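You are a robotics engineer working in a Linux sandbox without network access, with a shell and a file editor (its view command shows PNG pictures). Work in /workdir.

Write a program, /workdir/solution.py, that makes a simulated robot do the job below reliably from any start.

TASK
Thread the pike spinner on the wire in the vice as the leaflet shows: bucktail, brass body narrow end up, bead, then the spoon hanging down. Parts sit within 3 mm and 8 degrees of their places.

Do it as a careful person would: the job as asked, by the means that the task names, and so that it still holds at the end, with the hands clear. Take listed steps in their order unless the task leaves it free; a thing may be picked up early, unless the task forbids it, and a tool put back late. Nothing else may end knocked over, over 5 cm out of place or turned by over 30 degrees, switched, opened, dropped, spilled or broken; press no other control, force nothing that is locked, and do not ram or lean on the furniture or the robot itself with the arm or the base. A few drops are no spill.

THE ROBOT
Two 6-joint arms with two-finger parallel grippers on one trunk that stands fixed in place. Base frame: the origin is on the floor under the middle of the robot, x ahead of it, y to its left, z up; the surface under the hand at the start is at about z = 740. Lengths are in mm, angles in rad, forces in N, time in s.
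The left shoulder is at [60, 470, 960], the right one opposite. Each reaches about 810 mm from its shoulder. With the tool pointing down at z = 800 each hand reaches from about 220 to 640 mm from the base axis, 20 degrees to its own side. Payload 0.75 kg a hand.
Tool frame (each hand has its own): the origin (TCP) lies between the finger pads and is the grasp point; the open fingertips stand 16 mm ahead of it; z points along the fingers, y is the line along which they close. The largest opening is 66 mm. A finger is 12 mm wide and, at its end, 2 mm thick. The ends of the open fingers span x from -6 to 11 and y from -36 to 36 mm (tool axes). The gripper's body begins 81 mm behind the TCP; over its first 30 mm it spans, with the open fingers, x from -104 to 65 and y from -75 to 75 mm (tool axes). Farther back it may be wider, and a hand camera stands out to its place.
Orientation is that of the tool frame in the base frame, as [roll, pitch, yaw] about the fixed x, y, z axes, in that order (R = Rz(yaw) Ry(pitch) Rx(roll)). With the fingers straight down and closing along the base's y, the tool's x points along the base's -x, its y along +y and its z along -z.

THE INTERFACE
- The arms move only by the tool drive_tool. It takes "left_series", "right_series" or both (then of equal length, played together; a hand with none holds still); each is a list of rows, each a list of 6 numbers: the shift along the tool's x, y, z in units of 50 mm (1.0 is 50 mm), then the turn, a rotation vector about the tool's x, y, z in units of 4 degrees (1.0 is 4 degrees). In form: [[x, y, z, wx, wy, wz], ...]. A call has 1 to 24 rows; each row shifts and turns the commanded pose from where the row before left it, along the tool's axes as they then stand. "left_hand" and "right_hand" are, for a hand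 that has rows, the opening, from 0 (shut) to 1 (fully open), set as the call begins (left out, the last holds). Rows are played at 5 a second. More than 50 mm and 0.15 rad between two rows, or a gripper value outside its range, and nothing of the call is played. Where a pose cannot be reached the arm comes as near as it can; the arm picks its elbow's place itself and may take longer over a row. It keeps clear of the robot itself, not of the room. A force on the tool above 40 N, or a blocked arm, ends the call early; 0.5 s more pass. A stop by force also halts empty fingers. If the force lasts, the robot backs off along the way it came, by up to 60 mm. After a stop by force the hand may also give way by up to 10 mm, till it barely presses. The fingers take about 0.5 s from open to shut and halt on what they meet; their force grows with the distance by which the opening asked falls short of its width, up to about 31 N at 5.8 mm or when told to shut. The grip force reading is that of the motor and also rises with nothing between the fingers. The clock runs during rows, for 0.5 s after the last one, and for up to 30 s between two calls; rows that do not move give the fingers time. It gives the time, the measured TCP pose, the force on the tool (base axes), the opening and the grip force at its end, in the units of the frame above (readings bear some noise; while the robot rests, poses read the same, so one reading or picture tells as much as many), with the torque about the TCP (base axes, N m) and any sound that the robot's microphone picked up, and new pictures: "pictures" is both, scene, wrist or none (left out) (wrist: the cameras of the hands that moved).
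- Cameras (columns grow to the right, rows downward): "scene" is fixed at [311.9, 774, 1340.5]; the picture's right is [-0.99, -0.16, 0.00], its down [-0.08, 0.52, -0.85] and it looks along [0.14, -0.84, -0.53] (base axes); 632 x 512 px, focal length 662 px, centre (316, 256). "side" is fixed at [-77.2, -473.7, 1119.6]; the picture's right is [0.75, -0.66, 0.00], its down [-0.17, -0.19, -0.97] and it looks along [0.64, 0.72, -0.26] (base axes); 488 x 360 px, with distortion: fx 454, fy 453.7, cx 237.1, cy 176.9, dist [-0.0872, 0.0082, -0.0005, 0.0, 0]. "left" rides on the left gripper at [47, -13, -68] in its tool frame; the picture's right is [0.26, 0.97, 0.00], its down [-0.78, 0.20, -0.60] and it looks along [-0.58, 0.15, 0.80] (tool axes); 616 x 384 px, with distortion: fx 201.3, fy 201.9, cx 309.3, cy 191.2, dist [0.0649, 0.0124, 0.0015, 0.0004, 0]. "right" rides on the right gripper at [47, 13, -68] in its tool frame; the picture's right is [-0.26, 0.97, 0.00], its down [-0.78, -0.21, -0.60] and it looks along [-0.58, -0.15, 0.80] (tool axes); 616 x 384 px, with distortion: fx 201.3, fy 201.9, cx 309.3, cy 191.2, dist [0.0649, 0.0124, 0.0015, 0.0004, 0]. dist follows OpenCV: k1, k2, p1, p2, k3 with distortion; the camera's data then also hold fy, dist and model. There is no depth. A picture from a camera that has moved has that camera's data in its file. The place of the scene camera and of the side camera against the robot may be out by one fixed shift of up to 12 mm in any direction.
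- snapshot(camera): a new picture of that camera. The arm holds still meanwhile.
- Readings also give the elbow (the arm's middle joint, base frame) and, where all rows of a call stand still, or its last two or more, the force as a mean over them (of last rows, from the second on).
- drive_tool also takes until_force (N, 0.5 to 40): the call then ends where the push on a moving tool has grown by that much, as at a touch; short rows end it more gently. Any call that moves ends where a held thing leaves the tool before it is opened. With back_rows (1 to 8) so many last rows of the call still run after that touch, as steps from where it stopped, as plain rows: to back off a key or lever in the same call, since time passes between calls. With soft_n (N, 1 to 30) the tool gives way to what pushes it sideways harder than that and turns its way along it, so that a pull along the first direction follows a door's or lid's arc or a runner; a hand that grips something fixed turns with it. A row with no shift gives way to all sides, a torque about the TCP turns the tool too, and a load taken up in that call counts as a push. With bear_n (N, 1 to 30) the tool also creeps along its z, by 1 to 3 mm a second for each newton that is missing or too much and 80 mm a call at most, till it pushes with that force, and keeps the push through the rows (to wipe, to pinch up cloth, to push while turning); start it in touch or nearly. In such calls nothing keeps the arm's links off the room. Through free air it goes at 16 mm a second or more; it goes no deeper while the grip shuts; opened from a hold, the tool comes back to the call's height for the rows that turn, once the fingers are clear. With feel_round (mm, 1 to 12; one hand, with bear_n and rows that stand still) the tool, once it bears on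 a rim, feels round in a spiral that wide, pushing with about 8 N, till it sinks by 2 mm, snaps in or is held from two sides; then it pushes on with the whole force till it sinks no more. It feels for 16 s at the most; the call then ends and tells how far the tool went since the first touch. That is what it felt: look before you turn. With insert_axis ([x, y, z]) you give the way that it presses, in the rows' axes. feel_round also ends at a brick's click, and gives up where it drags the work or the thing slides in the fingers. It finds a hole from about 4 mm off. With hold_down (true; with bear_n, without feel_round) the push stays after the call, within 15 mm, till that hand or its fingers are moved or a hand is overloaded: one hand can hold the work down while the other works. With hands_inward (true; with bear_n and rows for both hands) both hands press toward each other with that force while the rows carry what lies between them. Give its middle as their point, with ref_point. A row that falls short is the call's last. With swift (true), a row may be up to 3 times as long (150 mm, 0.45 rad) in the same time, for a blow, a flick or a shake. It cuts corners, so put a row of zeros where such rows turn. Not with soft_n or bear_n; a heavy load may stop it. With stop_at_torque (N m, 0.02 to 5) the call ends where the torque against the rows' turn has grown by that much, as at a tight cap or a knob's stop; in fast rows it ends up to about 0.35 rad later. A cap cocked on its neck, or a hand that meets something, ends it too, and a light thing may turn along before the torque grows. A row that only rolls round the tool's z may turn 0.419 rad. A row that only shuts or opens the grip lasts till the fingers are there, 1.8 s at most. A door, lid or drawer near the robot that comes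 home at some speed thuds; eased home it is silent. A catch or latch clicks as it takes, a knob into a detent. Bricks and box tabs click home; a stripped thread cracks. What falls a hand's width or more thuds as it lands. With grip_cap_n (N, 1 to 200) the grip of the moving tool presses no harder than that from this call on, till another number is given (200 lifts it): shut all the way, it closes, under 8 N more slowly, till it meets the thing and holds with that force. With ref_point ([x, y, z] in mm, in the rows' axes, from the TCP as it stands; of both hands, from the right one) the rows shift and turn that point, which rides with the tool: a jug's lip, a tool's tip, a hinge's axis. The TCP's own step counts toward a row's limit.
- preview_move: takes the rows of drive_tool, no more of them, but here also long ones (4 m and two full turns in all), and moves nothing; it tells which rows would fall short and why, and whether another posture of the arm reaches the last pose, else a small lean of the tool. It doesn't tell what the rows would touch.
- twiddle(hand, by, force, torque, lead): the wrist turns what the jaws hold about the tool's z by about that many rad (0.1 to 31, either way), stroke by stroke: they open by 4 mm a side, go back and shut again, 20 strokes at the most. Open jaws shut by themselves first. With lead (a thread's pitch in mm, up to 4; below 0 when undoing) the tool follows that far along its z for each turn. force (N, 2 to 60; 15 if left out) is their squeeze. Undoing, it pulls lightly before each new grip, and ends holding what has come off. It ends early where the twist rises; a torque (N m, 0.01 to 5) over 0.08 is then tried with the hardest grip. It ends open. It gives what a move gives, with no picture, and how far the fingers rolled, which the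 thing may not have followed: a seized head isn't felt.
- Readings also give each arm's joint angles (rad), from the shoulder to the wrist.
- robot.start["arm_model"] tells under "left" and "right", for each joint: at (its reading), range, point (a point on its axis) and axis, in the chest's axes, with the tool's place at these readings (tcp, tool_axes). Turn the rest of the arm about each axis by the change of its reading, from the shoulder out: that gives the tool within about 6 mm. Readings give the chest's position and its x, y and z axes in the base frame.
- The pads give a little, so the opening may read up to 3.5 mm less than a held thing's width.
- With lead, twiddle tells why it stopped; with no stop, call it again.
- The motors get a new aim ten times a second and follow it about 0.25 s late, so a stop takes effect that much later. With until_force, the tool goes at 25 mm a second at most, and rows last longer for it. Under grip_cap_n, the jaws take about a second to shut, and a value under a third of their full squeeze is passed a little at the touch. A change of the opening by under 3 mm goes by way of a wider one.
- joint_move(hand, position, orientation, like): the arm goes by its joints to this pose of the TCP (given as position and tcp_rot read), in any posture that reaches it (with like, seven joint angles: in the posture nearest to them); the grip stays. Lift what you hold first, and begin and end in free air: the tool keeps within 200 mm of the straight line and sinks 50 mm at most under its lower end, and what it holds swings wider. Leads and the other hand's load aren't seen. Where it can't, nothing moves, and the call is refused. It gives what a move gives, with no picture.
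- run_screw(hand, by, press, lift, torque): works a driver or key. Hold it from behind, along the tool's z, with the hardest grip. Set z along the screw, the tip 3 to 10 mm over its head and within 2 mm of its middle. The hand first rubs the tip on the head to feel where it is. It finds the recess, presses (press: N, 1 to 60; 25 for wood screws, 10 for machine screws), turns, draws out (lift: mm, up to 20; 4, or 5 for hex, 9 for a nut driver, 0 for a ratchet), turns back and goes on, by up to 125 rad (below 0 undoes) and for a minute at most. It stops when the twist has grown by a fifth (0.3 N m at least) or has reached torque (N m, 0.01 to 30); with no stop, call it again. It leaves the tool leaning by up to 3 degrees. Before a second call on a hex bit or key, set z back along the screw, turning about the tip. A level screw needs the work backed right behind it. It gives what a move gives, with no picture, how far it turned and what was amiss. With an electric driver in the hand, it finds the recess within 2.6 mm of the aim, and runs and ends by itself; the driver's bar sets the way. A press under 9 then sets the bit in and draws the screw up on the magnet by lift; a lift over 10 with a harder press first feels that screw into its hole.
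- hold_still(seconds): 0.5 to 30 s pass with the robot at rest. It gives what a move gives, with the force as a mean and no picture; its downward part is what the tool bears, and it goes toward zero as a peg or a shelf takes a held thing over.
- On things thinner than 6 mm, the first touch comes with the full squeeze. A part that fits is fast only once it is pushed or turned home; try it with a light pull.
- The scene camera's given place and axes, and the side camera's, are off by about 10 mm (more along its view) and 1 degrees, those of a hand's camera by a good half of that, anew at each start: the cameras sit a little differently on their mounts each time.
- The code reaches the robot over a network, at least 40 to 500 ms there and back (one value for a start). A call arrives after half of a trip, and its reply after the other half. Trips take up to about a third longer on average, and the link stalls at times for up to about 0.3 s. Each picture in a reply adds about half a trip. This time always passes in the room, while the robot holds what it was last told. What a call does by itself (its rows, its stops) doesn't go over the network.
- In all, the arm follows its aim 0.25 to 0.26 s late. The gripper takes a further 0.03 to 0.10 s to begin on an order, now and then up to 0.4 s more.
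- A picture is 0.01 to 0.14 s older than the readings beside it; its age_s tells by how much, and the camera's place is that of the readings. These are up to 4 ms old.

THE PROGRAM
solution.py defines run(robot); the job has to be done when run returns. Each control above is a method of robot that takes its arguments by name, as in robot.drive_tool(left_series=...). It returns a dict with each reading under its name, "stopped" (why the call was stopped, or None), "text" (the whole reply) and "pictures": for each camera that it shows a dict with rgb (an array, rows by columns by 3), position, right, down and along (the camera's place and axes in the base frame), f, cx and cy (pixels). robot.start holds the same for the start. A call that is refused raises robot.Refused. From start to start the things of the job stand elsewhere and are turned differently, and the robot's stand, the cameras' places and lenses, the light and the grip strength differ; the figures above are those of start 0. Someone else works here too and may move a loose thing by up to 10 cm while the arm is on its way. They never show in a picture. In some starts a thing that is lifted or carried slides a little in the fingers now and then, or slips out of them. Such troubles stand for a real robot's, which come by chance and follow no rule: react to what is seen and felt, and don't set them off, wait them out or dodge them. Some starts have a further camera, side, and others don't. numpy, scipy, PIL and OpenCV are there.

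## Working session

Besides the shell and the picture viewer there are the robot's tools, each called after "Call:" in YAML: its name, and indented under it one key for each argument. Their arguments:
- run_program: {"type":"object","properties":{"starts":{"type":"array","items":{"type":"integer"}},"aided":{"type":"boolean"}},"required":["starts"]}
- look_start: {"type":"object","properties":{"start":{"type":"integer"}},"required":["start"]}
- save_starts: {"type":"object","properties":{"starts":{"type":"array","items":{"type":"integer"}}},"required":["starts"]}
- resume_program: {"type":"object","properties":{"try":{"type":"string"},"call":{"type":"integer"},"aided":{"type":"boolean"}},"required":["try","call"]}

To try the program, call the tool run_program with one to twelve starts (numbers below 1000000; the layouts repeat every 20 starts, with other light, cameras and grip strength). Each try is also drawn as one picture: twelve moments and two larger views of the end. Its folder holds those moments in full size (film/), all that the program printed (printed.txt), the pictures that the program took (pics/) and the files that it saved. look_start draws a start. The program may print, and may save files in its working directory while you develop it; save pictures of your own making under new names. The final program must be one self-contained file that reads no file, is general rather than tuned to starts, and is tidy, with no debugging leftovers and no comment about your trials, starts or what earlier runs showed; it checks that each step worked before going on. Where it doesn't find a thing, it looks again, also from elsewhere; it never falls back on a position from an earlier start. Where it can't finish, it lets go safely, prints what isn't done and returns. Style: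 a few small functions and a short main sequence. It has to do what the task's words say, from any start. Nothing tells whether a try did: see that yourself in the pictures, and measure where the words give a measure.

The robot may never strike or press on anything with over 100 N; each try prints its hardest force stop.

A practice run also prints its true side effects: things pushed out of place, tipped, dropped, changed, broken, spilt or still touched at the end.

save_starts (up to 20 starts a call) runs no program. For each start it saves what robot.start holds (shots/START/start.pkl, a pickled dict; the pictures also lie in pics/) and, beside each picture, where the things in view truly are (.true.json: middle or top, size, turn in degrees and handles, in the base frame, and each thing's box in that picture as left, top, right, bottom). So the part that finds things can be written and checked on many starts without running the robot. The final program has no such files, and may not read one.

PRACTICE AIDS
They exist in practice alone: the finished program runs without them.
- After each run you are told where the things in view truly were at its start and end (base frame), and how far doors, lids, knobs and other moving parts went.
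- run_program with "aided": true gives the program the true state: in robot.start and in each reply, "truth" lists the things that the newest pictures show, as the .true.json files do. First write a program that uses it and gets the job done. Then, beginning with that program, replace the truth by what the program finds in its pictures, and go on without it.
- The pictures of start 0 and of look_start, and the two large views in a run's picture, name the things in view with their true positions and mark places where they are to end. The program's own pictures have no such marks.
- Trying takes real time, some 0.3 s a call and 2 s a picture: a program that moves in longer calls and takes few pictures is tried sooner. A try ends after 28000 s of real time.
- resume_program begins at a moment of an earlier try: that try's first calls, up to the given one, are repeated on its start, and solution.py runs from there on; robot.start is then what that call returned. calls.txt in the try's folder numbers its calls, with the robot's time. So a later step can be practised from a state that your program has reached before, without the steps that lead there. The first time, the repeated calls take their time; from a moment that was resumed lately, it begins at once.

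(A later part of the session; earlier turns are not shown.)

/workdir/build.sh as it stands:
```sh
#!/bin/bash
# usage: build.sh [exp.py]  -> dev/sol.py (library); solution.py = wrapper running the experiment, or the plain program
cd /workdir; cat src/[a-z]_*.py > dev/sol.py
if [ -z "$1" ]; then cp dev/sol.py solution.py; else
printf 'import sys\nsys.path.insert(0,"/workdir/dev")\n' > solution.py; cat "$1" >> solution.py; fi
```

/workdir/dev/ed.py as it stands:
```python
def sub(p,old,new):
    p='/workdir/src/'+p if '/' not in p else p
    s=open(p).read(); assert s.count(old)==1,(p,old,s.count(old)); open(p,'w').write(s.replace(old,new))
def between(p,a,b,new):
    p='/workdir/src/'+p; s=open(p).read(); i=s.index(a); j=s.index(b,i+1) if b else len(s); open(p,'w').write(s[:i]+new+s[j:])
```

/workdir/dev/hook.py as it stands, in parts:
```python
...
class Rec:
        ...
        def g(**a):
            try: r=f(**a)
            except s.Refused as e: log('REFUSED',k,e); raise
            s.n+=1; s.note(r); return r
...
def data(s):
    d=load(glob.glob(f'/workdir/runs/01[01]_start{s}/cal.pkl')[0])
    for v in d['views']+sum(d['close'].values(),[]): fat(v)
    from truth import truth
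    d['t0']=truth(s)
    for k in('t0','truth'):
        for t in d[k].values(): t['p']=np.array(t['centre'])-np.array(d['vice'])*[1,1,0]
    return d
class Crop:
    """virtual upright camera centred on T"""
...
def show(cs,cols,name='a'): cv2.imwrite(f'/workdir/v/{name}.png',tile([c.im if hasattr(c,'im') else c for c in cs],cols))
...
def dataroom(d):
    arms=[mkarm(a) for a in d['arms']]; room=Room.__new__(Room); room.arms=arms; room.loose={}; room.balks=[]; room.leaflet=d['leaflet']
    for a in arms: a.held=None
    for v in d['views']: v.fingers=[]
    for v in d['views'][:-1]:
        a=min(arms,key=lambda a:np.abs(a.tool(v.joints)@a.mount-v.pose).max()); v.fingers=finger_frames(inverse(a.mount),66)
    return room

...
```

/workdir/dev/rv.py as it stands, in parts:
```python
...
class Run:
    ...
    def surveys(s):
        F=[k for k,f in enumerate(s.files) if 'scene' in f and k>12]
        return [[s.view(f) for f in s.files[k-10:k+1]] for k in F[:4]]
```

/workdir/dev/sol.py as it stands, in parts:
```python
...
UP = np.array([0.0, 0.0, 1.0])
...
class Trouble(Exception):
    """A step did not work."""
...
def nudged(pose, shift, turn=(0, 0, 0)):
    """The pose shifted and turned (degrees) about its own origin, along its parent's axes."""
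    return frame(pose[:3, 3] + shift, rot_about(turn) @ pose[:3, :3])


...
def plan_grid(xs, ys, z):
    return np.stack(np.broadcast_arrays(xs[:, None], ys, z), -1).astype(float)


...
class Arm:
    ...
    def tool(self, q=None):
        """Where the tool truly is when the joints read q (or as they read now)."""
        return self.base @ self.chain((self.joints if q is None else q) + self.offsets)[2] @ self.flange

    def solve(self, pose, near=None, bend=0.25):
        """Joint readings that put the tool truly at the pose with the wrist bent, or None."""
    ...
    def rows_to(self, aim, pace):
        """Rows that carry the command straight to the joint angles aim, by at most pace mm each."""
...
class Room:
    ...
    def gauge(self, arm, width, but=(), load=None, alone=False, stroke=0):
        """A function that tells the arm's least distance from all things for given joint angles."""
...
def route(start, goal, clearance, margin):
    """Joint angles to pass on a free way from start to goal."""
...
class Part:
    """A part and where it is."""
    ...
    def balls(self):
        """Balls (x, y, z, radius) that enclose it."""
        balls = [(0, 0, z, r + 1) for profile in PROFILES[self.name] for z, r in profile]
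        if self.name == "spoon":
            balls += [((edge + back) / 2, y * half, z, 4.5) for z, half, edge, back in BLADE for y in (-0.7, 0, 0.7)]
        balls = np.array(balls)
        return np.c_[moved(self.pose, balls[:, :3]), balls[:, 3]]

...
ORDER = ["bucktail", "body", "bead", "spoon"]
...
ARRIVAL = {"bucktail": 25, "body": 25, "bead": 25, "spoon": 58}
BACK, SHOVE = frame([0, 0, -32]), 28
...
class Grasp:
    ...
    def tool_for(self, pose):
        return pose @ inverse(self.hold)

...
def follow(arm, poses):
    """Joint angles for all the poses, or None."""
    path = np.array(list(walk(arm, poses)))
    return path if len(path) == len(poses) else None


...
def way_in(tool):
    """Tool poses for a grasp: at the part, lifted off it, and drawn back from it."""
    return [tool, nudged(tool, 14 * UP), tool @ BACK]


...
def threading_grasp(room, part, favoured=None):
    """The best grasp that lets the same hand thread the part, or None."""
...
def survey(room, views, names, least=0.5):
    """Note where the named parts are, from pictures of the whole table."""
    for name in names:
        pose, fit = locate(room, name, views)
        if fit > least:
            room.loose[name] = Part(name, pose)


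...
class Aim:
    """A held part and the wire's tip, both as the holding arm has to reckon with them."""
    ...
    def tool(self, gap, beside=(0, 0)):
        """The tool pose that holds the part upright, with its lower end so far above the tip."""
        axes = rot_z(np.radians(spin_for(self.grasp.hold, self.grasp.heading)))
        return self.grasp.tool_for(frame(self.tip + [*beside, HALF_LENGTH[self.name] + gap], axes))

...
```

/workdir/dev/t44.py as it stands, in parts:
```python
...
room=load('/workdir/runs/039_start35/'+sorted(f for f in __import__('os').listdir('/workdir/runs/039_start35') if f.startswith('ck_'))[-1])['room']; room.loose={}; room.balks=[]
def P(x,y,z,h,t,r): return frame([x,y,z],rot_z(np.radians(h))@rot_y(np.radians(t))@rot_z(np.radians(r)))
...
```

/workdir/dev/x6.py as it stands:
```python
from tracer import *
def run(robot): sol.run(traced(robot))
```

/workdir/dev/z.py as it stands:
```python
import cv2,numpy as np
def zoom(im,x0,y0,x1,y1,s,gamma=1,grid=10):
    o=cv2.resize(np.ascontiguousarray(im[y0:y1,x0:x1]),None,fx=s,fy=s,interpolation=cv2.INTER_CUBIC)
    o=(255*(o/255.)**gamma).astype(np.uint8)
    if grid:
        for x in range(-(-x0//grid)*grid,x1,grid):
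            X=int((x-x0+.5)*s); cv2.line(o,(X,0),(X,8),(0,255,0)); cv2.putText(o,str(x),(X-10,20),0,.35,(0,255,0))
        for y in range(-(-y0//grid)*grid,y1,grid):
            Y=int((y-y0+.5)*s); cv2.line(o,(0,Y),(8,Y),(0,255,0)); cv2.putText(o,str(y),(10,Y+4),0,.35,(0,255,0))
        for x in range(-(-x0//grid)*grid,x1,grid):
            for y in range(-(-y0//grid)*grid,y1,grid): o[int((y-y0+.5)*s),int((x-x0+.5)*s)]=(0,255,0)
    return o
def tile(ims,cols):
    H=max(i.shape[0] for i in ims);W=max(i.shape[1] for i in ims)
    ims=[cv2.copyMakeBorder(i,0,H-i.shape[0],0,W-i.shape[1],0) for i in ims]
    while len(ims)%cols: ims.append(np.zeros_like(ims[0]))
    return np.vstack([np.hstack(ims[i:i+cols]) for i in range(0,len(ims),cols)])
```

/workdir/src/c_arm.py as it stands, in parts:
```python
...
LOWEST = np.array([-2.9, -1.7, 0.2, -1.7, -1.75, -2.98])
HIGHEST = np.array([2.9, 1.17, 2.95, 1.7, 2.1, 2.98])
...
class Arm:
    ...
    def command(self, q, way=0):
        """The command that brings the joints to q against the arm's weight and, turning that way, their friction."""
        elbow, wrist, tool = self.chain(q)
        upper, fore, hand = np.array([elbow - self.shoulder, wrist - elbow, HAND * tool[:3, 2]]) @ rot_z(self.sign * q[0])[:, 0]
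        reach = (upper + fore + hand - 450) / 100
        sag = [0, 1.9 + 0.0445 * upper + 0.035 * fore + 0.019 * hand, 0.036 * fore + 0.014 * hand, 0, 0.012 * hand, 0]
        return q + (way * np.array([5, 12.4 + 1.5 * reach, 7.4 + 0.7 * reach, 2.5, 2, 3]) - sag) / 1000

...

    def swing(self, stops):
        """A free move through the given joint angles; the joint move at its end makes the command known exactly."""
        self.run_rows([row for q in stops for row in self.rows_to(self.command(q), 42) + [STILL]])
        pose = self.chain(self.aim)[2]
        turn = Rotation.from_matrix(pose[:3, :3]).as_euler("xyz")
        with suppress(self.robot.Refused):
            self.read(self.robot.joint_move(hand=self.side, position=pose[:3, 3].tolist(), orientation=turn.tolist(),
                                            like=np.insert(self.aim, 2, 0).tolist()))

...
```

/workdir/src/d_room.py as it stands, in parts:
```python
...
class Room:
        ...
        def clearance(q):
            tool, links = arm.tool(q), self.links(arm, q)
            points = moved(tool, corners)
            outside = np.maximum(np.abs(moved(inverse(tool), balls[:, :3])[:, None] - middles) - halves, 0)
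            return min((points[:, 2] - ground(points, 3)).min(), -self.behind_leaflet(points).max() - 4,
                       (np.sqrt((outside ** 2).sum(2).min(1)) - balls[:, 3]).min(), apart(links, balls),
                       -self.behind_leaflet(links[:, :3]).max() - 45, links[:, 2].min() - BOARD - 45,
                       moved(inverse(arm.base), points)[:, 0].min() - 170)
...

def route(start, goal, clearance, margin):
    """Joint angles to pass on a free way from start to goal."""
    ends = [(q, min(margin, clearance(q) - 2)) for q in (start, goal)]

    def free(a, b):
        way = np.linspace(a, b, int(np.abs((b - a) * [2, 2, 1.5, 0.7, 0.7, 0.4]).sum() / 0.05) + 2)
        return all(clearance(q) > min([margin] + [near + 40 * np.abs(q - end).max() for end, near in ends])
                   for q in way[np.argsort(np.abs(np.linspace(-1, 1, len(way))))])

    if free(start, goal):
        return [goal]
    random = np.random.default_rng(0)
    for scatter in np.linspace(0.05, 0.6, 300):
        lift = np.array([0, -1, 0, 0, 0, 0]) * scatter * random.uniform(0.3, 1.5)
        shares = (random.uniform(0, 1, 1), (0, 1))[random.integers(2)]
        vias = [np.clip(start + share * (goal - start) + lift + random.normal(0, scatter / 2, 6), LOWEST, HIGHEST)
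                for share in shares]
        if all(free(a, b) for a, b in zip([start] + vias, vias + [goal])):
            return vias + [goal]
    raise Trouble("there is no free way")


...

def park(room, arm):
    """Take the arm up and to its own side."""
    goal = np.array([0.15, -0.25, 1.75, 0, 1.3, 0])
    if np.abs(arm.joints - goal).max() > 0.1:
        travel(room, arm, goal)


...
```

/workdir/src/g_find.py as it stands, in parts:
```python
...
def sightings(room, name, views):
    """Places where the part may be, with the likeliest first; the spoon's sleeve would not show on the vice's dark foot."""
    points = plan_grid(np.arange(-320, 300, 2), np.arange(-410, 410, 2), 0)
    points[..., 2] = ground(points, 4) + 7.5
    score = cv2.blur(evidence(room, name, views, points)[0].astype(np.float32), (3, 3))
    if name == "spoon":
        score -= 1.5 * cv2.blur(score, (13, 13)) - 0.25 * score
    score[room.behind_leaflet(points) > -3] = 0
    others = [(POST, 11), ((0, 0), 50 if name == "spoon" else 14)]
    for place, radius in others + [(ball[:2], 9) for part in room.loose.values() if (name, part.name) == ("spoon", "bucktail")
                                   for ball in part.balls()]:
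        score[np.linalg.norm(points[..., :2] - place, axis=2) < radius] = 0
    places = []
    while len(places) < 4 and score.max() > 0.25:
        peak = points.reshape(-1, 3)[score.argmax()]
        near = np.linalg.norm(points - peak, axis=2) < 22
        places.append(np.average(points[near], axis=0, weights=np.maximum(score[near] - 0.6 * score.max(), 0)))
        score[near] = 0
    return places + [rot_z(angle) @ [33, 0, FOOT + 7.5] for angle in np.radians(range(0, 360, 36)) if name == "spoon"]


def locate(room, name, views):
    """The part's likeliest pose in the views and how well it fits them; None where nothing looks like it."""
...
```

```bash
cd /workdir/dev && cat par.sh; cat t44.py | head -30; cat > t53.py <<'E'
from hook import *
import sys
for s in map(int,sys.argv[1:]):
    d=data(s); room=dataroom(d)
    survey(room,d['views'],ORDER)
    for a in room.arms: a.joints=np.array([0.15, -0.25, 1.75, 0, 1.3, 0]); a.width=66
    out=[]
    for k in ORDER:
        if k not in room.loose: continue
        part=room.loose[k]; g=threading_grasp(room,part)
        del room.loose[k]
        if g is None: continue
        a=g.arm; q0=follow(a,way_in(g.tool_for(part.pose)))[2]; a.joints=a.solve(nudged(g.tool_for(part.pose)@BACK,14*UP),q0); a.held=g; a.width=g.width
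        goal=a.solve(Aim(g).tool(ARRIVAL[k]),bend=.1)
        try:
            stops=route(a.joints,goal,room.gauge(a,a.width,load=Part(k,g.hold).balls()),20)
        except Trouble: out.append(k+' NOWAY'); continue
        Q=np.vstack([np.linspace(u,v,15) for u,v in zip([a.joints]+stops,stops)]); P=np.array([a.tool(q)[:3,3] for q in Q])
        L=np.linalg.norm(np.diff(P,axis=0),axis=1).sum()
        a.aim=a.joints; n=sum(len(a.rows_to(q,42))+1 for q in stops)
        out.append(f'{k[:3]} v{len(stops)-1} n{n} L{L:.0f}/{np.linalg.norm(P[-1]-P[0]):.0f} z{P[:,2].max():.0f} x{P[:,0].min():.0f}')
        a.held=None; a.joints=np.array([0.15, -0.25, 1.75, 0, 1.3, 0]); a.width=66
    print(s,' | '.join(out),flush=True)
E
bash par.sh t53.py
```

```text
export OMP_NUM_THREADS=1 OPENBLAS_NUM_THREADS=1; (python3 $1 0 1 2 3 4 5 6 7 8 9 > /tmp/a.txt 2>&1 &  python3 $1 10 11 12 13 14 15 16 17 18 19 > /tmp/b.txt 2>&1; wait); cat /tmp/a.txt /tmp/b.txt
from rv import *
room=load('/workdir/runs/039_start35/'+sorted(f for f in __import__('os').listdir('/workdir/runs/039_start35') if f.startswith('ck_'))[-1])['room']; room.loose={}; room.balks=[]
def P(x,y,z,h,t,r): return frame([x,y,z],rot_z(np.radians(h))@rot_y(np.radians(t))@rot_z(np.radians(r)))
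g0=sol.ground
cases=[P(-28.3,44,756.2,96,78,179)]+[frame(axes=rot_z(np.radians(a)))@P(-28.3,44,756.2,96,78,179) for a in (60,120,180,240,300)]+[frame(axes=rot_z(np.radians(a)))@P(-9.8,27.8,771.5,55,107,9) for a in (0,90,180,270)]
for m in (3,):
  sol.ground=lambda p,margin=0:g0(p,m if margin==3 else margin)
  for p in cases:
    part=room.loose['spoon']=Part('spoon',p)
    g=threading_grasp(room,part); c=grasps(room, part, PINCHES[part.name], range(-180, 180, 12)); s=sorted(shoves(room,part),key=lambda s:s[0])
    print(m,p[:3,3].round(),'grasp',g and (g.arm.side,round(g.cost,1)),'carry',len(c),"shoves",len(s),[(round(o[0],1),o[1].side,round(o[2]),o[3].round(1).tolist()) for o in s[:1]])
0 buc v1 n17 L308/243 z1026 x-155 | bod v1 n16 L322/243 z1033 x-123 | bea v1 n12 L329/263 z1025 x-2 | spo v2 n26 L465/209 z1088 x-65
1 buc v2 n28 L434/199 z1082 x-38 | bod v1 n25 L429/230 z1026 x-26
2 buc v1 n11 L302/213 z1038 x-1 | bod v1 n15 L360/288 z1033 x-2 | bea v1 n15 L317/250 z1026 x-63 | spo v2 n32 L494/285 z1116 x-96
3 buc v2 n17 L350/213 z1052 x-119 | bod v1 n17 L287/218 z1026 x-101 | bea v1 n12 L366/277 z1042 x-3 | spo v1 n22 L331/247 z1041 x-135
4 buc v1 n15 L384/326 z1027 x-1 | bod v1 n11 L307/209 z1037 x-1 | bea v2 n22 L377/278 z1027 x-90 | spo v2 n34 L486/229 z1101 x-105
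5 buc v1 n16 L336/262 z1034 x-19 | bod v1 n20 L376/292 z1017 x-7 | bea v1 n12 L319/255 z1023 x-2 | spo v2 n31 L581/263 z1095 x-175
6 buc v2 n44 L529/226 z1101 x-115 | bod v1 n23 L465/294 z1025 x-123 | bea v1 n12 L353/286 z1029 x-136
7 buc v1 n29 L515/261 z1025 x-39 | bea v1 n21 L424/253 z1027 x-104 | spo v1 n11 L328/324 z1014 x-57
8 buc v1 n18 L306/242 z1025 x-148 | bod v1 n12 L296/204 z1036 x-32 | bea v1 n12 L375/290 z1041 x-154 | spo v2 n26 L547/245 z1091 x-25
9 buc v1 n15 L315/231 z1036 x-129 | bod v2 n21 L468/249 z1095 x-9 | bea v1 n21 L308/267 z1009 x-145 | spo v1 n23 L349/269 z1043 x-50
10 buc v2 n18 L378/230 z1058 x-126 | bea v1 n14 L373/311 z1027 x-2 | spo v2 n26 L461/204 z1087 x-67
11 buc v2 n38 L775/255 z1144 x-149 | bod v1 n21 L390/233 z1026 x-115 | bea v2 n30 L769/214 z1224 x-101 | spo v1 n15 L403/322 z1052 x-144
12 buc v1 n15 L326/239 z1037 x-138 | bod v1 n14 L331/240 z1039 x-57 | bea v2 n17 L347/213 z1049 x-123
13 buc v2 n18 L365/206 z1063 x-81 | bod v1 n13 L377/312 z1027 x-32 | bea v2 n27 L407/243 z1056 x-154 | spo v2 n37 L532/357 z1088 x-128
14 buc v1 n27 L496/255 z1033 x-31 | bod v1 n13 L341/251 z1038 x-166 | bea v2 n15 L411/201 z1080 x-4 | spo v1 n18 L316/225 z1045 x-103
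15 buc v2 n19 L346/205 z1054 x-63 | bod v1 n17 L325/268 z1023 x-92 | bea v1 n13 L315/219 z1039 x-128 | spo v1 n22 L320/231 z1011 x-8
16 buc v1 n22 L401/315 z1027 x-66 | bod v1 n12 L318/225 z1040 x-3 | bea v1 n13 L381/310 z1031 x-2 | spo v1 n12 L327/253 z1058 x-107
17 buc v1 n15 L340/253 z1039 x-74 | bod v1 n11 L324/231 z1037 x-65 | bea v2 n24 L405/253 z1057 x-157 | spo v2 n27 L569/298 z1138 x-144
18 bod v1 n17 L340/281 z1024 x-2 | bea v1 n16 L379/317 z1024 x-18 | spo v2 n28 L648/238 z1095 x-17
19 buc v2 n26 L489/226 z1082 x-128 | bod v2 n33 L588/289 z1075 x-96 | bea v1 n15 L324/245 z1019 x-2 | spo v2 n34 L398/294 z1064 x-144
```

```bash
cd /workdir/dev && python3 - <<'E'
from ed import *
between('d_room.py','def route(','def park(','''def detours(start, goal):
    """Ever wider ways round from start to goal, as joint angles to pass."""
    random = np.random.default_rng(0)
    for scatter in np.linspace(0.05, 0.6, 300):
        lift = np.array([0, -1, 0, 0, 0, 0]) * scatter * random.uniform(0.3, 1.5)
        shares = (random.uniform(0, 1, 1), (0, 1))[random.integers(2)]
        yield [np.clip(start + share * (goal - start) + lift + random.normal(0, scatter / 2, 6), LOWEST, HIGHEST)
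               for share in shares]


def short_ways(arm, goal):
    """Ways that first rise to the goal's height and then cross over to it."""
    here, there = arm.tool(), arm.tool(goal)
    for back, share, rise in product((0, 40, 80), (0.6, 0.9, 1.2), (5, 25)):
        shift = (share * (here - there)[:3, 3] - back * there[:3, 2]) * [1, 1, 0] + rise * UP
        q = arm.solve(nudged(there, shift), goal, bend=0)
        if q is not None:
            yield [q]


def route(start, goal, ways, clearance, margin):
    """Joint angles to pass on the first of the ways from start to goal that is free."""
    ends = [(q, min(margin, clearance(q) - 2)) for q in (start, goal)]

    def free(a, b):
        way = np.linspace(a, b, int(np.abs((b - a) * [2, 2, 1.5, 0.7, 0.7, 0.4]).sum() / 0.05) + 2)
        return all(clearance(q) > min([margin] + [near + 40 * np.abs(q - end).max() for end, near in ends])
                   for q in way[np.argsort(np.abs(np.linspace(-1, 1, len(way))))])

    for vias in ways:
        if all(free(a, b) for a, b in zip([start] + vias, vias + [goal])):
            return vias + [goal]
    raise Trouble("there is no free way")


def travel(room, arm, goal, margin=25):
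    """Take the arm to the joint angles goal, round everything; a part is carried slowly and the short way."""
    if goal is None:
        raise Trouble(f"the {arm.side} hand cannot get there")
    load = Part(arm.held.name, arm.held.hold).balls() if arm.held else None
    ways = [[], *(short_ways(arm, goal) if arm.held else ()), *detours(arm.joints, goal)]
    arm.swing(route(arm.joints, goal, ways, room.gauge(arm, arm.width, load=load), margin), 20 if arm.held else 42)


''')
sub('c_arm.py','def swing(self, stops):','def swing(self, stops, pace):')
sub('c_arm.py','self.rows_to(self.command(q), 42)','self.rows_to(self.command(q), pace)')
E
sed -i 's/stops=route(a.joints,goal,room.gauge/stops=route(a.joints,goal,[[],*short_ways(a,goal),*detours(a.joints,goal)],room.gauge/; s/rows_to(q,42)/rows_to(q,20)/' t53.py; cd .. && ./build.sh dev/x6.py && cd dev && bash par.sh t53.py
```

```text
0 buc v1 n20 L296/243 z994 x-155 | bod v1 n23 L295/243 z993 x-123 | bea v1 n19 L318/263 z989 x-2 | spo v2 n34 L465/209 z1088 x-65
1 buc v2 n35 L434/199 z1082 x-38 | bod v1 n41 L444/230 z989 x-26
2 buc v1 n17 L260/213 z993 x-1 | bod v1 n23 L342/288 z991 x-2 | bea v1 n20 L302/250 z991 x-63 | spo v2 n38 L494/285 z1116 x-96
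3 buc v1 n18 L260/213 z994 x-110 | bod v1 n22 L268/218 z993 x-101 | bea v1 n23 L331/277 z991 x-3 | spo v1 n28 L348/247 z1018 x-135
4 buc v1 n24 L382/326 z994 x-1 | bod v1 n17 L256/209 z989 x-1 | bea v1 n27 L335/278 z993 x-91 | spo v2 n39 L486/229 z1101 x-105
5 buc v1 n24 L318/262 z995 x-23 | bod v1 n31 L401/292 z986 x-7 | bea v1 n19 L309/255 z989 x-2 | spo v1 n30 L429/263 z1022 x-161
6 buc v2 n51 L529/226 z1101 x-115 | bod v1 n41 L465/294 z990 x-123 | bea v1 n23 L341/286 z990 x-136
7 buc v1 n50 L581/261 z1012 x-39 | bea v1 n39 L422/253 z989 x-104 | spo v1 n26 L407/324 z1020 x-75
8 buc v1 n23 L297/242 z994 x-148 | bod v1 n18 L248/204 z992 x-32 | bea v1 n20 L346/290 z990 x-154 | spo v1 n29 L377/245 z1012 x-10
9 buc v1 n22 L282/231 z994 x-129 | bod v1 n24 L347/249 z993 x-9 | bea v1 n26 L328/267 z991 x-145 | spo v1 n29 L390/269 z1037 x-50
10 buc v1 n21 L281/230 z995 x-119 | bea v1 n22 L367/311 z990 x-2 | spo v2 n33 L461/204 z1087 x-67
11 buc v2 n55 L775/255 z1144 x-149 | bod v1 n34 L377/233 z990 x-115 | bea v2 n55 L769/214 z1224 x-101 | spo v1 n23 L403/322 z1052 x-144
12 buc v1 n22 L292/239 z995 x-138 | bod v1 n23 L293/240 z994 x-57 | bea v1 n18 L260/213 z990 x-115
13 buc v1 n18 L251/206 z994 x-78 | bod v1 n23 L371/312 z991 x-32 | bea v1 n33 L334/243 z991 x-149 | spo v1 n43 L424/357 z1027 x-107
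14 buc v1 n45 L510/255 z992 x-31 | bod v1 n20 L305/251 z990 x-166 | bea v1 n16 L243/201 z991 x-2 | spo v1 n28 L324/225 z1019 x-117
15 buc v1 n19 L250/205 z993 x-60 | bod v1 n24 L322/268 z995 x-92 | bea v1 n19 L268/219 z991 x-128 | spo v1 n30 L362/231 z1016 x-8
16 buc v1 n31 L418/315 z989 x-66 | bod v1 n19 L275/225 z992 x-3 | bea v1 n22 L368/310 z990 x-2 | spo v1 n23 L318/253 z1025 x-108
17 buc v1 n24 L308/253 z996 x-74 | bod v1 n19 L283/231 z991 x-65 | bea v1 n28 L326/253 z990 x-151 | spo v2 n33 L569/298 z1138 x-144
18 bod v1 n22 L336/281 z992 x-2 | bea v1 n26 L374/317 z993 x-18 | spo v1 n33 L408/238 z1034 x-8
19 buc v2 n41 L489/226 z1082 x-128 | bod v1 n38 L483/289 z989 x-116 | bea v1 n22 L331/245 z989 x-2 | spo v1 n34 L378/294 z1042 x-139
```

```bash
cd /workdir/dev && python3 - <<'E'
from ed import *
sub('g_find.py','''    points = plan_grid(np.arange(-320, 300, 2), np.arange(-410, 410, 2), 0)
''','''    far = 410 if name == "spoon" else 500
    points = plan_grid(np.arange(-320, 300, 2), np.arange(-far, far, 2), 0)
''')
E
cd .. && ./build.sh dev/x6.py && cd dev && cat > t54.py <<'E'
from rv import *
r=Run('043_start57')
for V in r.surveys():
    r.room.loose={}
    for k in ORDER:
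        S=sightings(r.room,k,V); p,f=locate(r.room,k,V); print(k,[s[:2].round().tolist() for s in S[:4]],p is not None and p[:3,3].round(),round(f,2))
V=r.surveys()[1]
show([Crop(v,[-154,429,750],.8,(300,300)) for v in V[:5]],5)
E
rm -f ../v/a.png; python3 t54.py
```

```text
bucktail [[-54.0, 177.0]] [-55. 177. 770.] 0.81
body [[-59.0, 109.0]] [-60. 109. 764.] 0.89
bead [[-119.0, -70.0]] [-119.  -70.  748.] 0.77
spoon [[-140.0, -182.0], [-320.0, -5.0], [-311.0, 65.0], [-262.0, 167.0]] [-140. -182.  750.] 0.91
bucktail [[-144.0, 430.0]] False 0
body [[-59.0, 109.0]] [-59. 109. 764.] 0.72
bead [[-119.0, -70.0]] [-120.  -70.  747.] 0.79
spoon [[-140.0, -182.0], [-320.0, -9.0], [-311.0, 64.0], [-262.0, 167.0]] [-140. -182.  750.] 0.9
bucktail [[-154.0, 433.0], [-143.0, 445.0]] [-156.  429.  750.] 0.91
body [[-60.0, 106.0]] [-61. 109. 764.] 0.88
bead [[-120.0, -69.0]] [-120.  -70.  748.] 0.76
spoon [[-140.0, -182.0], [-320.0, -9.0], [-311.0, 63.0], [-286.0, 24.0]] [-140. -182.  750.] 0.88
bucktail [[-155.0, 434.0], [-146.0, 447.0]] False 0
body [[-60.0, 108.0], [-146.0, 424.0]] [-60. 109. 765.] 0.94
bead [[-119.0, -70.0]] [-120.  -70.  748.] 0.77
spoon [[-140.0, -181.0], [-320.0, -10.0], [-311.0, 62.0], [-261.0, 164.0]] [-140. -181.  750.] 0.75
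```

View /workdir/v/a.png

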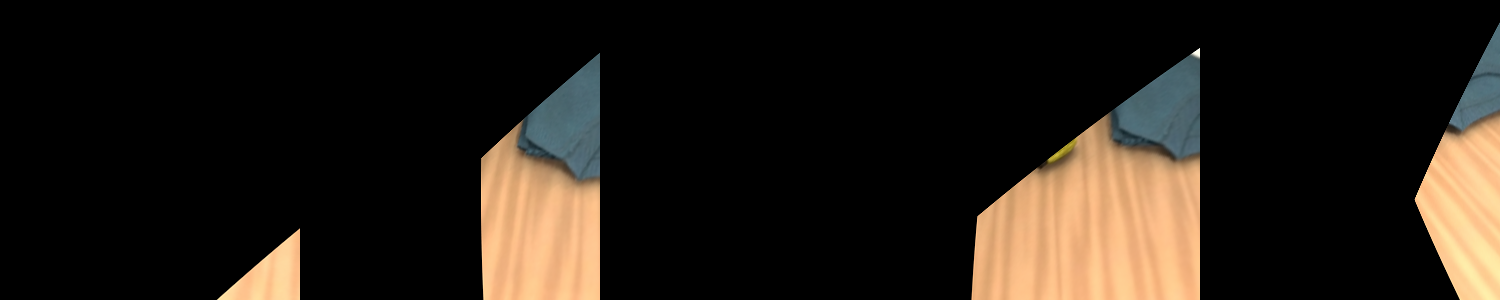

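Call:
run_program:
  starts: [57,60,61,62,65,66,67,68,69,70,71,73]
  aided: true

```text
start 57: the program ran to its end; ended at 949 s after 471 calls; force stops 0; side effects: none; picture: runs/044_start57/film.png
truly, at the start (base frame, mm): yellow bucktail middle [566.0, 226.0, 770.0], turned -46.0 degrees; brass spinner body middle [560.0, 158.0, 764.0], turned 7.0 degrees; red bead middle [500.0, -21.0, 747.0], turned 70.0 degrees; spinner spoon middle [490.0, -152.0, 748.0], turned -98.0 degrees; spinner vice middle [620.0, 50.0, 846.0], turned -90.0 degrees; spinner board middle [620.0, 50.0, 779.0], turned -90.0 degrees
truly, at the end (base frame, mm): yellow bucktail middle [620.0, 51.0, 832.0], turned -87.0 degrees; brass spinner body middle [620.0, 51.0, 866.0], turned 16.0 degrees; red bead middle [620.0, 51.0, 887.0], turned 51.0 degrees; spinner spoon middle [620.0, 47.0, 880.0], turned -86.0 degrees
189 Trying again: the fingers do not get round the bead.
215 Trying again: the fingers do not get round the bead.
469 The spinner is threaded.

start 60: the program ran to its end; ended at 760 s after 364 calls; force stops 0; side effects: none; picture: runs/044_start60/film.png
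truly, at the start (base frame, mm): yellow bucktail middle [379.0, 71.0, 760.0], turned -82.0 degrees; brass spinner body middle [423.0, -58.0, 764.0], turned 108.0 degrees; red bead middle [569.0, 209.0, 757.0], turned 145.0 degrees; spinner spoon middle [436.0, -15.0, 758.0], turned 155.0 degrees; spinner vice middle [520.0, 50.0, 846.0], turned -90.0 degrees; spinner board middle [520.0, 50.0, 779.0], turned -90.0 degrees
truly, at the end (base frame, mm): yellow bucktail middle [520.0, 49.0, 832.0], turned -145.0 degrees; brass spinner body middle [520.0, 49.0, 866.0], turned 153.0 degrees; red bead middle [520.0, 49.0, 887.0], turned 93.0 degrees; spinner spoon middle [520.0, 45.0, 880.0], turned -93.0 degrees
362 The spinner is threaded.

start 61: the program ran to its end; ended at 829 s after 398 calls; force stops 0; side effects: none; picture: runs/044_start61/film.png
truly, at the start (base frame, mm): yellow bucktail middle [556.0, 71.0, 770.0], turned 35.0 degrees; brass spinner body middle [512.0, 268.0, 764.0], turned 98.0 degrees; red bead middle [495.0, -107.0, 747.0], turned -162.0 degrees; spinner spoon middle [464.0, -45.0, 758.0], turned -137.0 degrees; spinner vice middle [520.0, 150.0, 846.0], turned -90.0 degrees; spinner board middle [520.0, 150.0, 779.0], turned -90.0 degrees
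truly, at the end (base frame, mm): yellow bucktail middle [521.0, 151.0, 832.0], turned -51.0 degrees; brass spinner body middle [521.0, 151.0, 866.0], turned 63.0 degrees; red bead middle [521.0, 151.0, 887.0], turned 174.0 degrees; spinner spoon middle [521.0, 146.0, 880.0], turned -92.0 degrees; spinner vice middle [521.0, 150.0, 846.0], turned -90.0 degrees
396 The spinner is threaded.

start 62: the program ran to its end; ended at 763 s after 376 calls; force stops 0; side effects: none; picture: runs/044_start62/film.png
truly, at the start (base frame, mm): yellow bucktail middle [564.0, 146.0, 770.0], turned 33.0 degrees; brass spinner body middle [552.0, -152.0, 764.0], turned -128.0 degrees; red bead middle [461.0, 198.0, 757.0], turned -76.0 degrees; spinner spoon middle [438.0, -109.0, 758.0], turned 32.0 degrees; spinner vice middle [520.0, 50.0, 846.0], turned -90.0 degrees; spinner board middle [520.0, 50.0, 779.0], turned -90.0 degrees
truly, at the end (base frame, mm): yellow bucktail middle [519.0, 50.0, 832.0], turned -20.0 degrees; brass spinner body middle [520.0, 49.0, 866.0], turned -166.0 degrees; red bead middle [519.0, 50.0, 887.0], turned -103.0 degrees; spinner spoon middle [520.0, 46.0, 880.0], turned -90.0 degrees
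374 The spinner is threaded.

start 65: the program ran to its end; ended at 755 s after 366 calls; force stops 0; side effects: none; picture: runs/044_start65/film.png
truly, at the start (base frame, mm): yellow bucktail middle [522.0, 154.0, 770.0], turned -144.0 degrees; brass spinner body middle [533.0, -286.0, 747.0], turned 23.0 degrees; red bead middle [543.0, -201.0, 757.0], turned -83.0 degrees; spinner spoon middle [367.0, -38.0, 744.0], turned 27.0 degrees; spinner vice middle [520.0, -50.0, 846.0], turned -90.0 degrees; spinner board middle [520.0, -50.0, 779.0], turned -90.0 degrees
truly, at the end (base frame, mm): yellow bucktail middle [520.0, -49.0, 832.0], turned 122.0 degrees; brass spinner body middle [520.0, -50.0, 866.0], turned 95.0 degrees; red bead middle [520.0, -49.0, 887.0], turned -120.0 degrees; spinner spoon middle [519.0, -54.0, 880.0], turned -93.0 degrees
130 Trying again: the right hand stopped: stopped in row 1 (right hand): the held thing left the tool; the command
364 The spinner is threaded.

start 66: the program ran to its end; ended at 893 s after 459 calls; force stops 0; side effects: none; picture: runs/044_start66/film.png
truly, at the start (base frame, mm): yellow bucktail middle [422.0, 239.0, 770.0], turned -7.0 degrees; brass spinner body middle [420.0, 331.0, 764.0], turned 60.0 degrees; red bead middle [383.0, -41.0, 747.0], turned 105.0 degrees; spinner spoon middle [590.0, 212.0, 758.0], turned 137.0 degrees; spinner vice middle [520.0, 150.0, 846.0], turned -90.0 degrees; spinner board middle [520.0, 150.0, 779.0], turned -90.0 degrees
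truly, at the end (base frame, mm): yellow bucktail middle [520.0, 151.0, 832.0], turned -147.0 degrees; brass spinner body middle [520.0, 151.0, 866.0], turned 21.0 degrees; red bead middle [520.0, 151.0, 887.0], turned 108.0 degrees; spinner spoon middle [520.0, 146.0, 880.0], turned -90.0 degrees; spinner vice middle [520.0, 150.0, 846.0], turned -90.0 degrees
307 Trying again: the left hand stopped: stopped in row 1 (left hand): the held thing left the tool; the commanded
456 The spinner is threaded.

start 67: the program ran to its end; ended at 670 s after 355 calls; force stops 0; side effects: none; picture: runs/044_start67/film.png
truly, at the start (base frame, mm): yellow bucktail middle [496.0, 305.0, 770.0], turned -56.0 degrees; brass spinner body middle [536.0, -30.0, 764.0], turned 12.0 degrees; red bead middle [437.0, 274.0, 757.0], turned 16.0 degrees; spinner spoon middle [453.0, -113.0, 744.0], turned -148.0 degrees; spinner vice middle [520.0, 150.0, 846.0], turned -90.0 degrees; spinner board middle [520.0, 150.0, 779.0], turned -90.0 degrees
truly, at the end (base frame, mm): yellow bucktail middle [519.0, 150.0, 832.0], turned -85.0 degrees; brass spinner body middle [519.0, 150.0, 866.0], turned -49.0 degrees; red bead middle [520.0, 150.0, 887.0], turned -107.0 degrees; spinner spoon middle [519.0, 146.0, 880.0], turned -94.0 degrees; spinner vice middle [519.0, 150.0, 846.0], turned -90.0 degrees
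353 The spinner is threaded.

start 68: the program ran to its end; ended at 1077 s after 549 calls; force stops 0; side effects: none; picture: runs/044_start68/film.png
truly, at the start (base frame, mm): yellow bucktail middle [430.0, 169.0, 760.0], turned 176.0 degrees; brass spinner body middle [558.0, 202.0, 764.0], turned 40.0 degrees; red bead middle [432.0, -74.0, 747.0], turned -84.0 degrees; spinner spoon middle [630.0, 275.0, 758.0], turned 73.0 degrees; spinner vice middle [570.0, 100.0, 846.0], turned -90.0 degrees; spinner board middle [570.0, 100.0, 779.0], turned -90.0 degrees
truly, at the end (base frame, mm): yellow bucktail middle [572.0, 99.0, 832.0], turned 106.0 degrees; brass spinner body middle [571.0, 99.0, 866.0], turned -126.0 degrees; red bead middle [571.0, 100.0, 887.0], turned -77.0 degrees; spinner spoon middle [571.0, 95.0, 880.0], turned -89.0 degrees
175 Trying again: the left hand stopped: stopped in row 6 (left hand): the held thing left the tool; the commanded
247 Trying again: the left hand stopped: stopped in row 1 (left hand): the held thing left the tool; the commanded
547 The spinner is threaded.

start 69: the program ran to its end; ended at 618 s after 297 calls; force stops 0; side effects: none; picture: runs/044_start69/film.png
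truly, at the start (base frame, mm): yellow bucktail middle [414.0, -24.0, 770.0], turned -162.0 degrees; brass spinner body middle [498.0, -107.0, 764.0], turned -136.0 degrees; red bead middle [401.0, -69.0, 747.0], turned 80.0 degrees; spinner spoon middle [471.0, 191.0, 758.0], turned -125.0 degrees; spinner vice middle [520.0, 50.0, 846.0], turned -90.0 degrees; spinner board middle [520.0, 50.0, 779.0], turned -90.0 degrees; pike spinner leaflet middle [792.0, 22.0, 873.0], turned -85.0 degrees
truly, at the end (base frame, mm): yellow bucktail middle [519.0, 49.0, 832.0], turned -119.0 degrees; brass spinner body middle [519.0, 49.0, 866.0], turned 156.0 degrees; red bead middle [519.0, 50.0, 887.0], turned 120.0 degrees; spinner spoon middle [519.0, 46.0, 880.0], turned -87.0 degrees
295 The spinner is threaded.

start 70: the program ran to its end; ended at 1056 s after 525 calls; force stops 0; side effects: none; picture: runs/044_start70/film.png
truly, at the start (base frame, mm): yellow bucktail middle [423.0, -34.0, 770.0], turned 1.0 degrees; brass spinner body middle [668.0, 159.0, 747.0], turned -99.0 degrees; red bead middle [547.0, 281.0, 747.0], turned 64.0 degrees; spinner spoon middle [437.0, 9.0, 758.0], turned 152.0 degrees; spinner vice middle [520.0, 50.0, 846.0], turned -90.0 degrees; spinner board middle [520.0, 50.0, 779.0], turned -90.0 degrees
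truly, at the end (base frame, mm): yellow bucktail middle [521.0, 49.0, 832.0], turned 48.0 degrees; brass spinner body middle [521.0, 49.0, 866.0], turned -42.0 degrees; red bead middle [520.0, 49.0, 887.0], turned 40.0 degrees; spinner spoon middle [520.0, 45.0, 880.0], turned -91.0 degrees
131 Trying again: the left hand stopped: stopped in row 2 (left hand): the held thing left the tool; the commanded
202 Trying again: the fingers do not get round the body.
322 Trying again: the fingers do not get round the bead.
523 The spinner is threaded.

start 71: the program ran to its end; ended at 805 s after 419 calls; force stops 0; side effects: none; picture: runs/044_start71/film.png
truly, at the start (base frame, mm): yellow bucktail middle [375.0, 52.0, 760.0], turned -35.0 degrees; brass spinner body middle [425.0, 222.0, 764.0], turned 113.0 degrees; red bead middle [428.0, 76.0, 757.0], turned -122.0 degrees; spinner spoon middle [376.0, -35.0, 744.0], turned 110.0 degrees; spinner vice middle [520.0, 150.0, 846.0], turned -90.0 degrees; spinner board middle [520.0, 150.0, 779.0], turned -90.0 degrees; pike spinner leaflet middle [774.0, 159.0, 873.0], turned -92.0 degrees
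truly, at the end (base frame, mm): yellow bucktail middle [521.0, 151.0, 832.0], turned -51.0 degrees; brass spinner body middle [520.0, 151.0, 866.0], turned 75.0 degrees; red bead middle [520.0, 151.0, 887.0], turned -145.0 degrees; spinner spoon middle [520.0, 147.0, 880.0], turned -88.0 degrees; spinner vice middle [520.0, 150.0, 846.0], turned -90.0 degrees
417 The spinner is threaded.

start 73: the program ran to its end; ended at 665 s after 299 calls; force stops 0; side effects: none; picture: runs/044_start73/film.png
truly, at the start (base frame, mm): yellow bucktail middle [514.0, -72.0, 770.0], turned 14.0 degrees; brass spinner body middle [541.0, 218.0, 754.0], turned -138.0 degrees; red bead middle [452.0, 23.0, 747.0], turned -11.0 degrees; spinner spoon middle [488.0, -251.0, 744.0], turned 61.0 degrees; spinner vice middle [570.0, 0.0, 846.0], turned -90.0 degrees; spinner board middle [570.0, 0.0, 779.0], turned -90.0 degrees
truly, at the end (base frame, mm): yellow bucktail middle [569.0, -1.0, 832.0], turned 56.0 degrees; brass spinner body middle [569.0, 0.0, 866.0], turned -116.0 degrees; red bead middle [569.0, 0.0, 887.0], turned -73.0 degrees; spinner spoon middle [569.0, -5.0, 880.0], turned -89.0 degrees
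297 The spinner is threaded.
```

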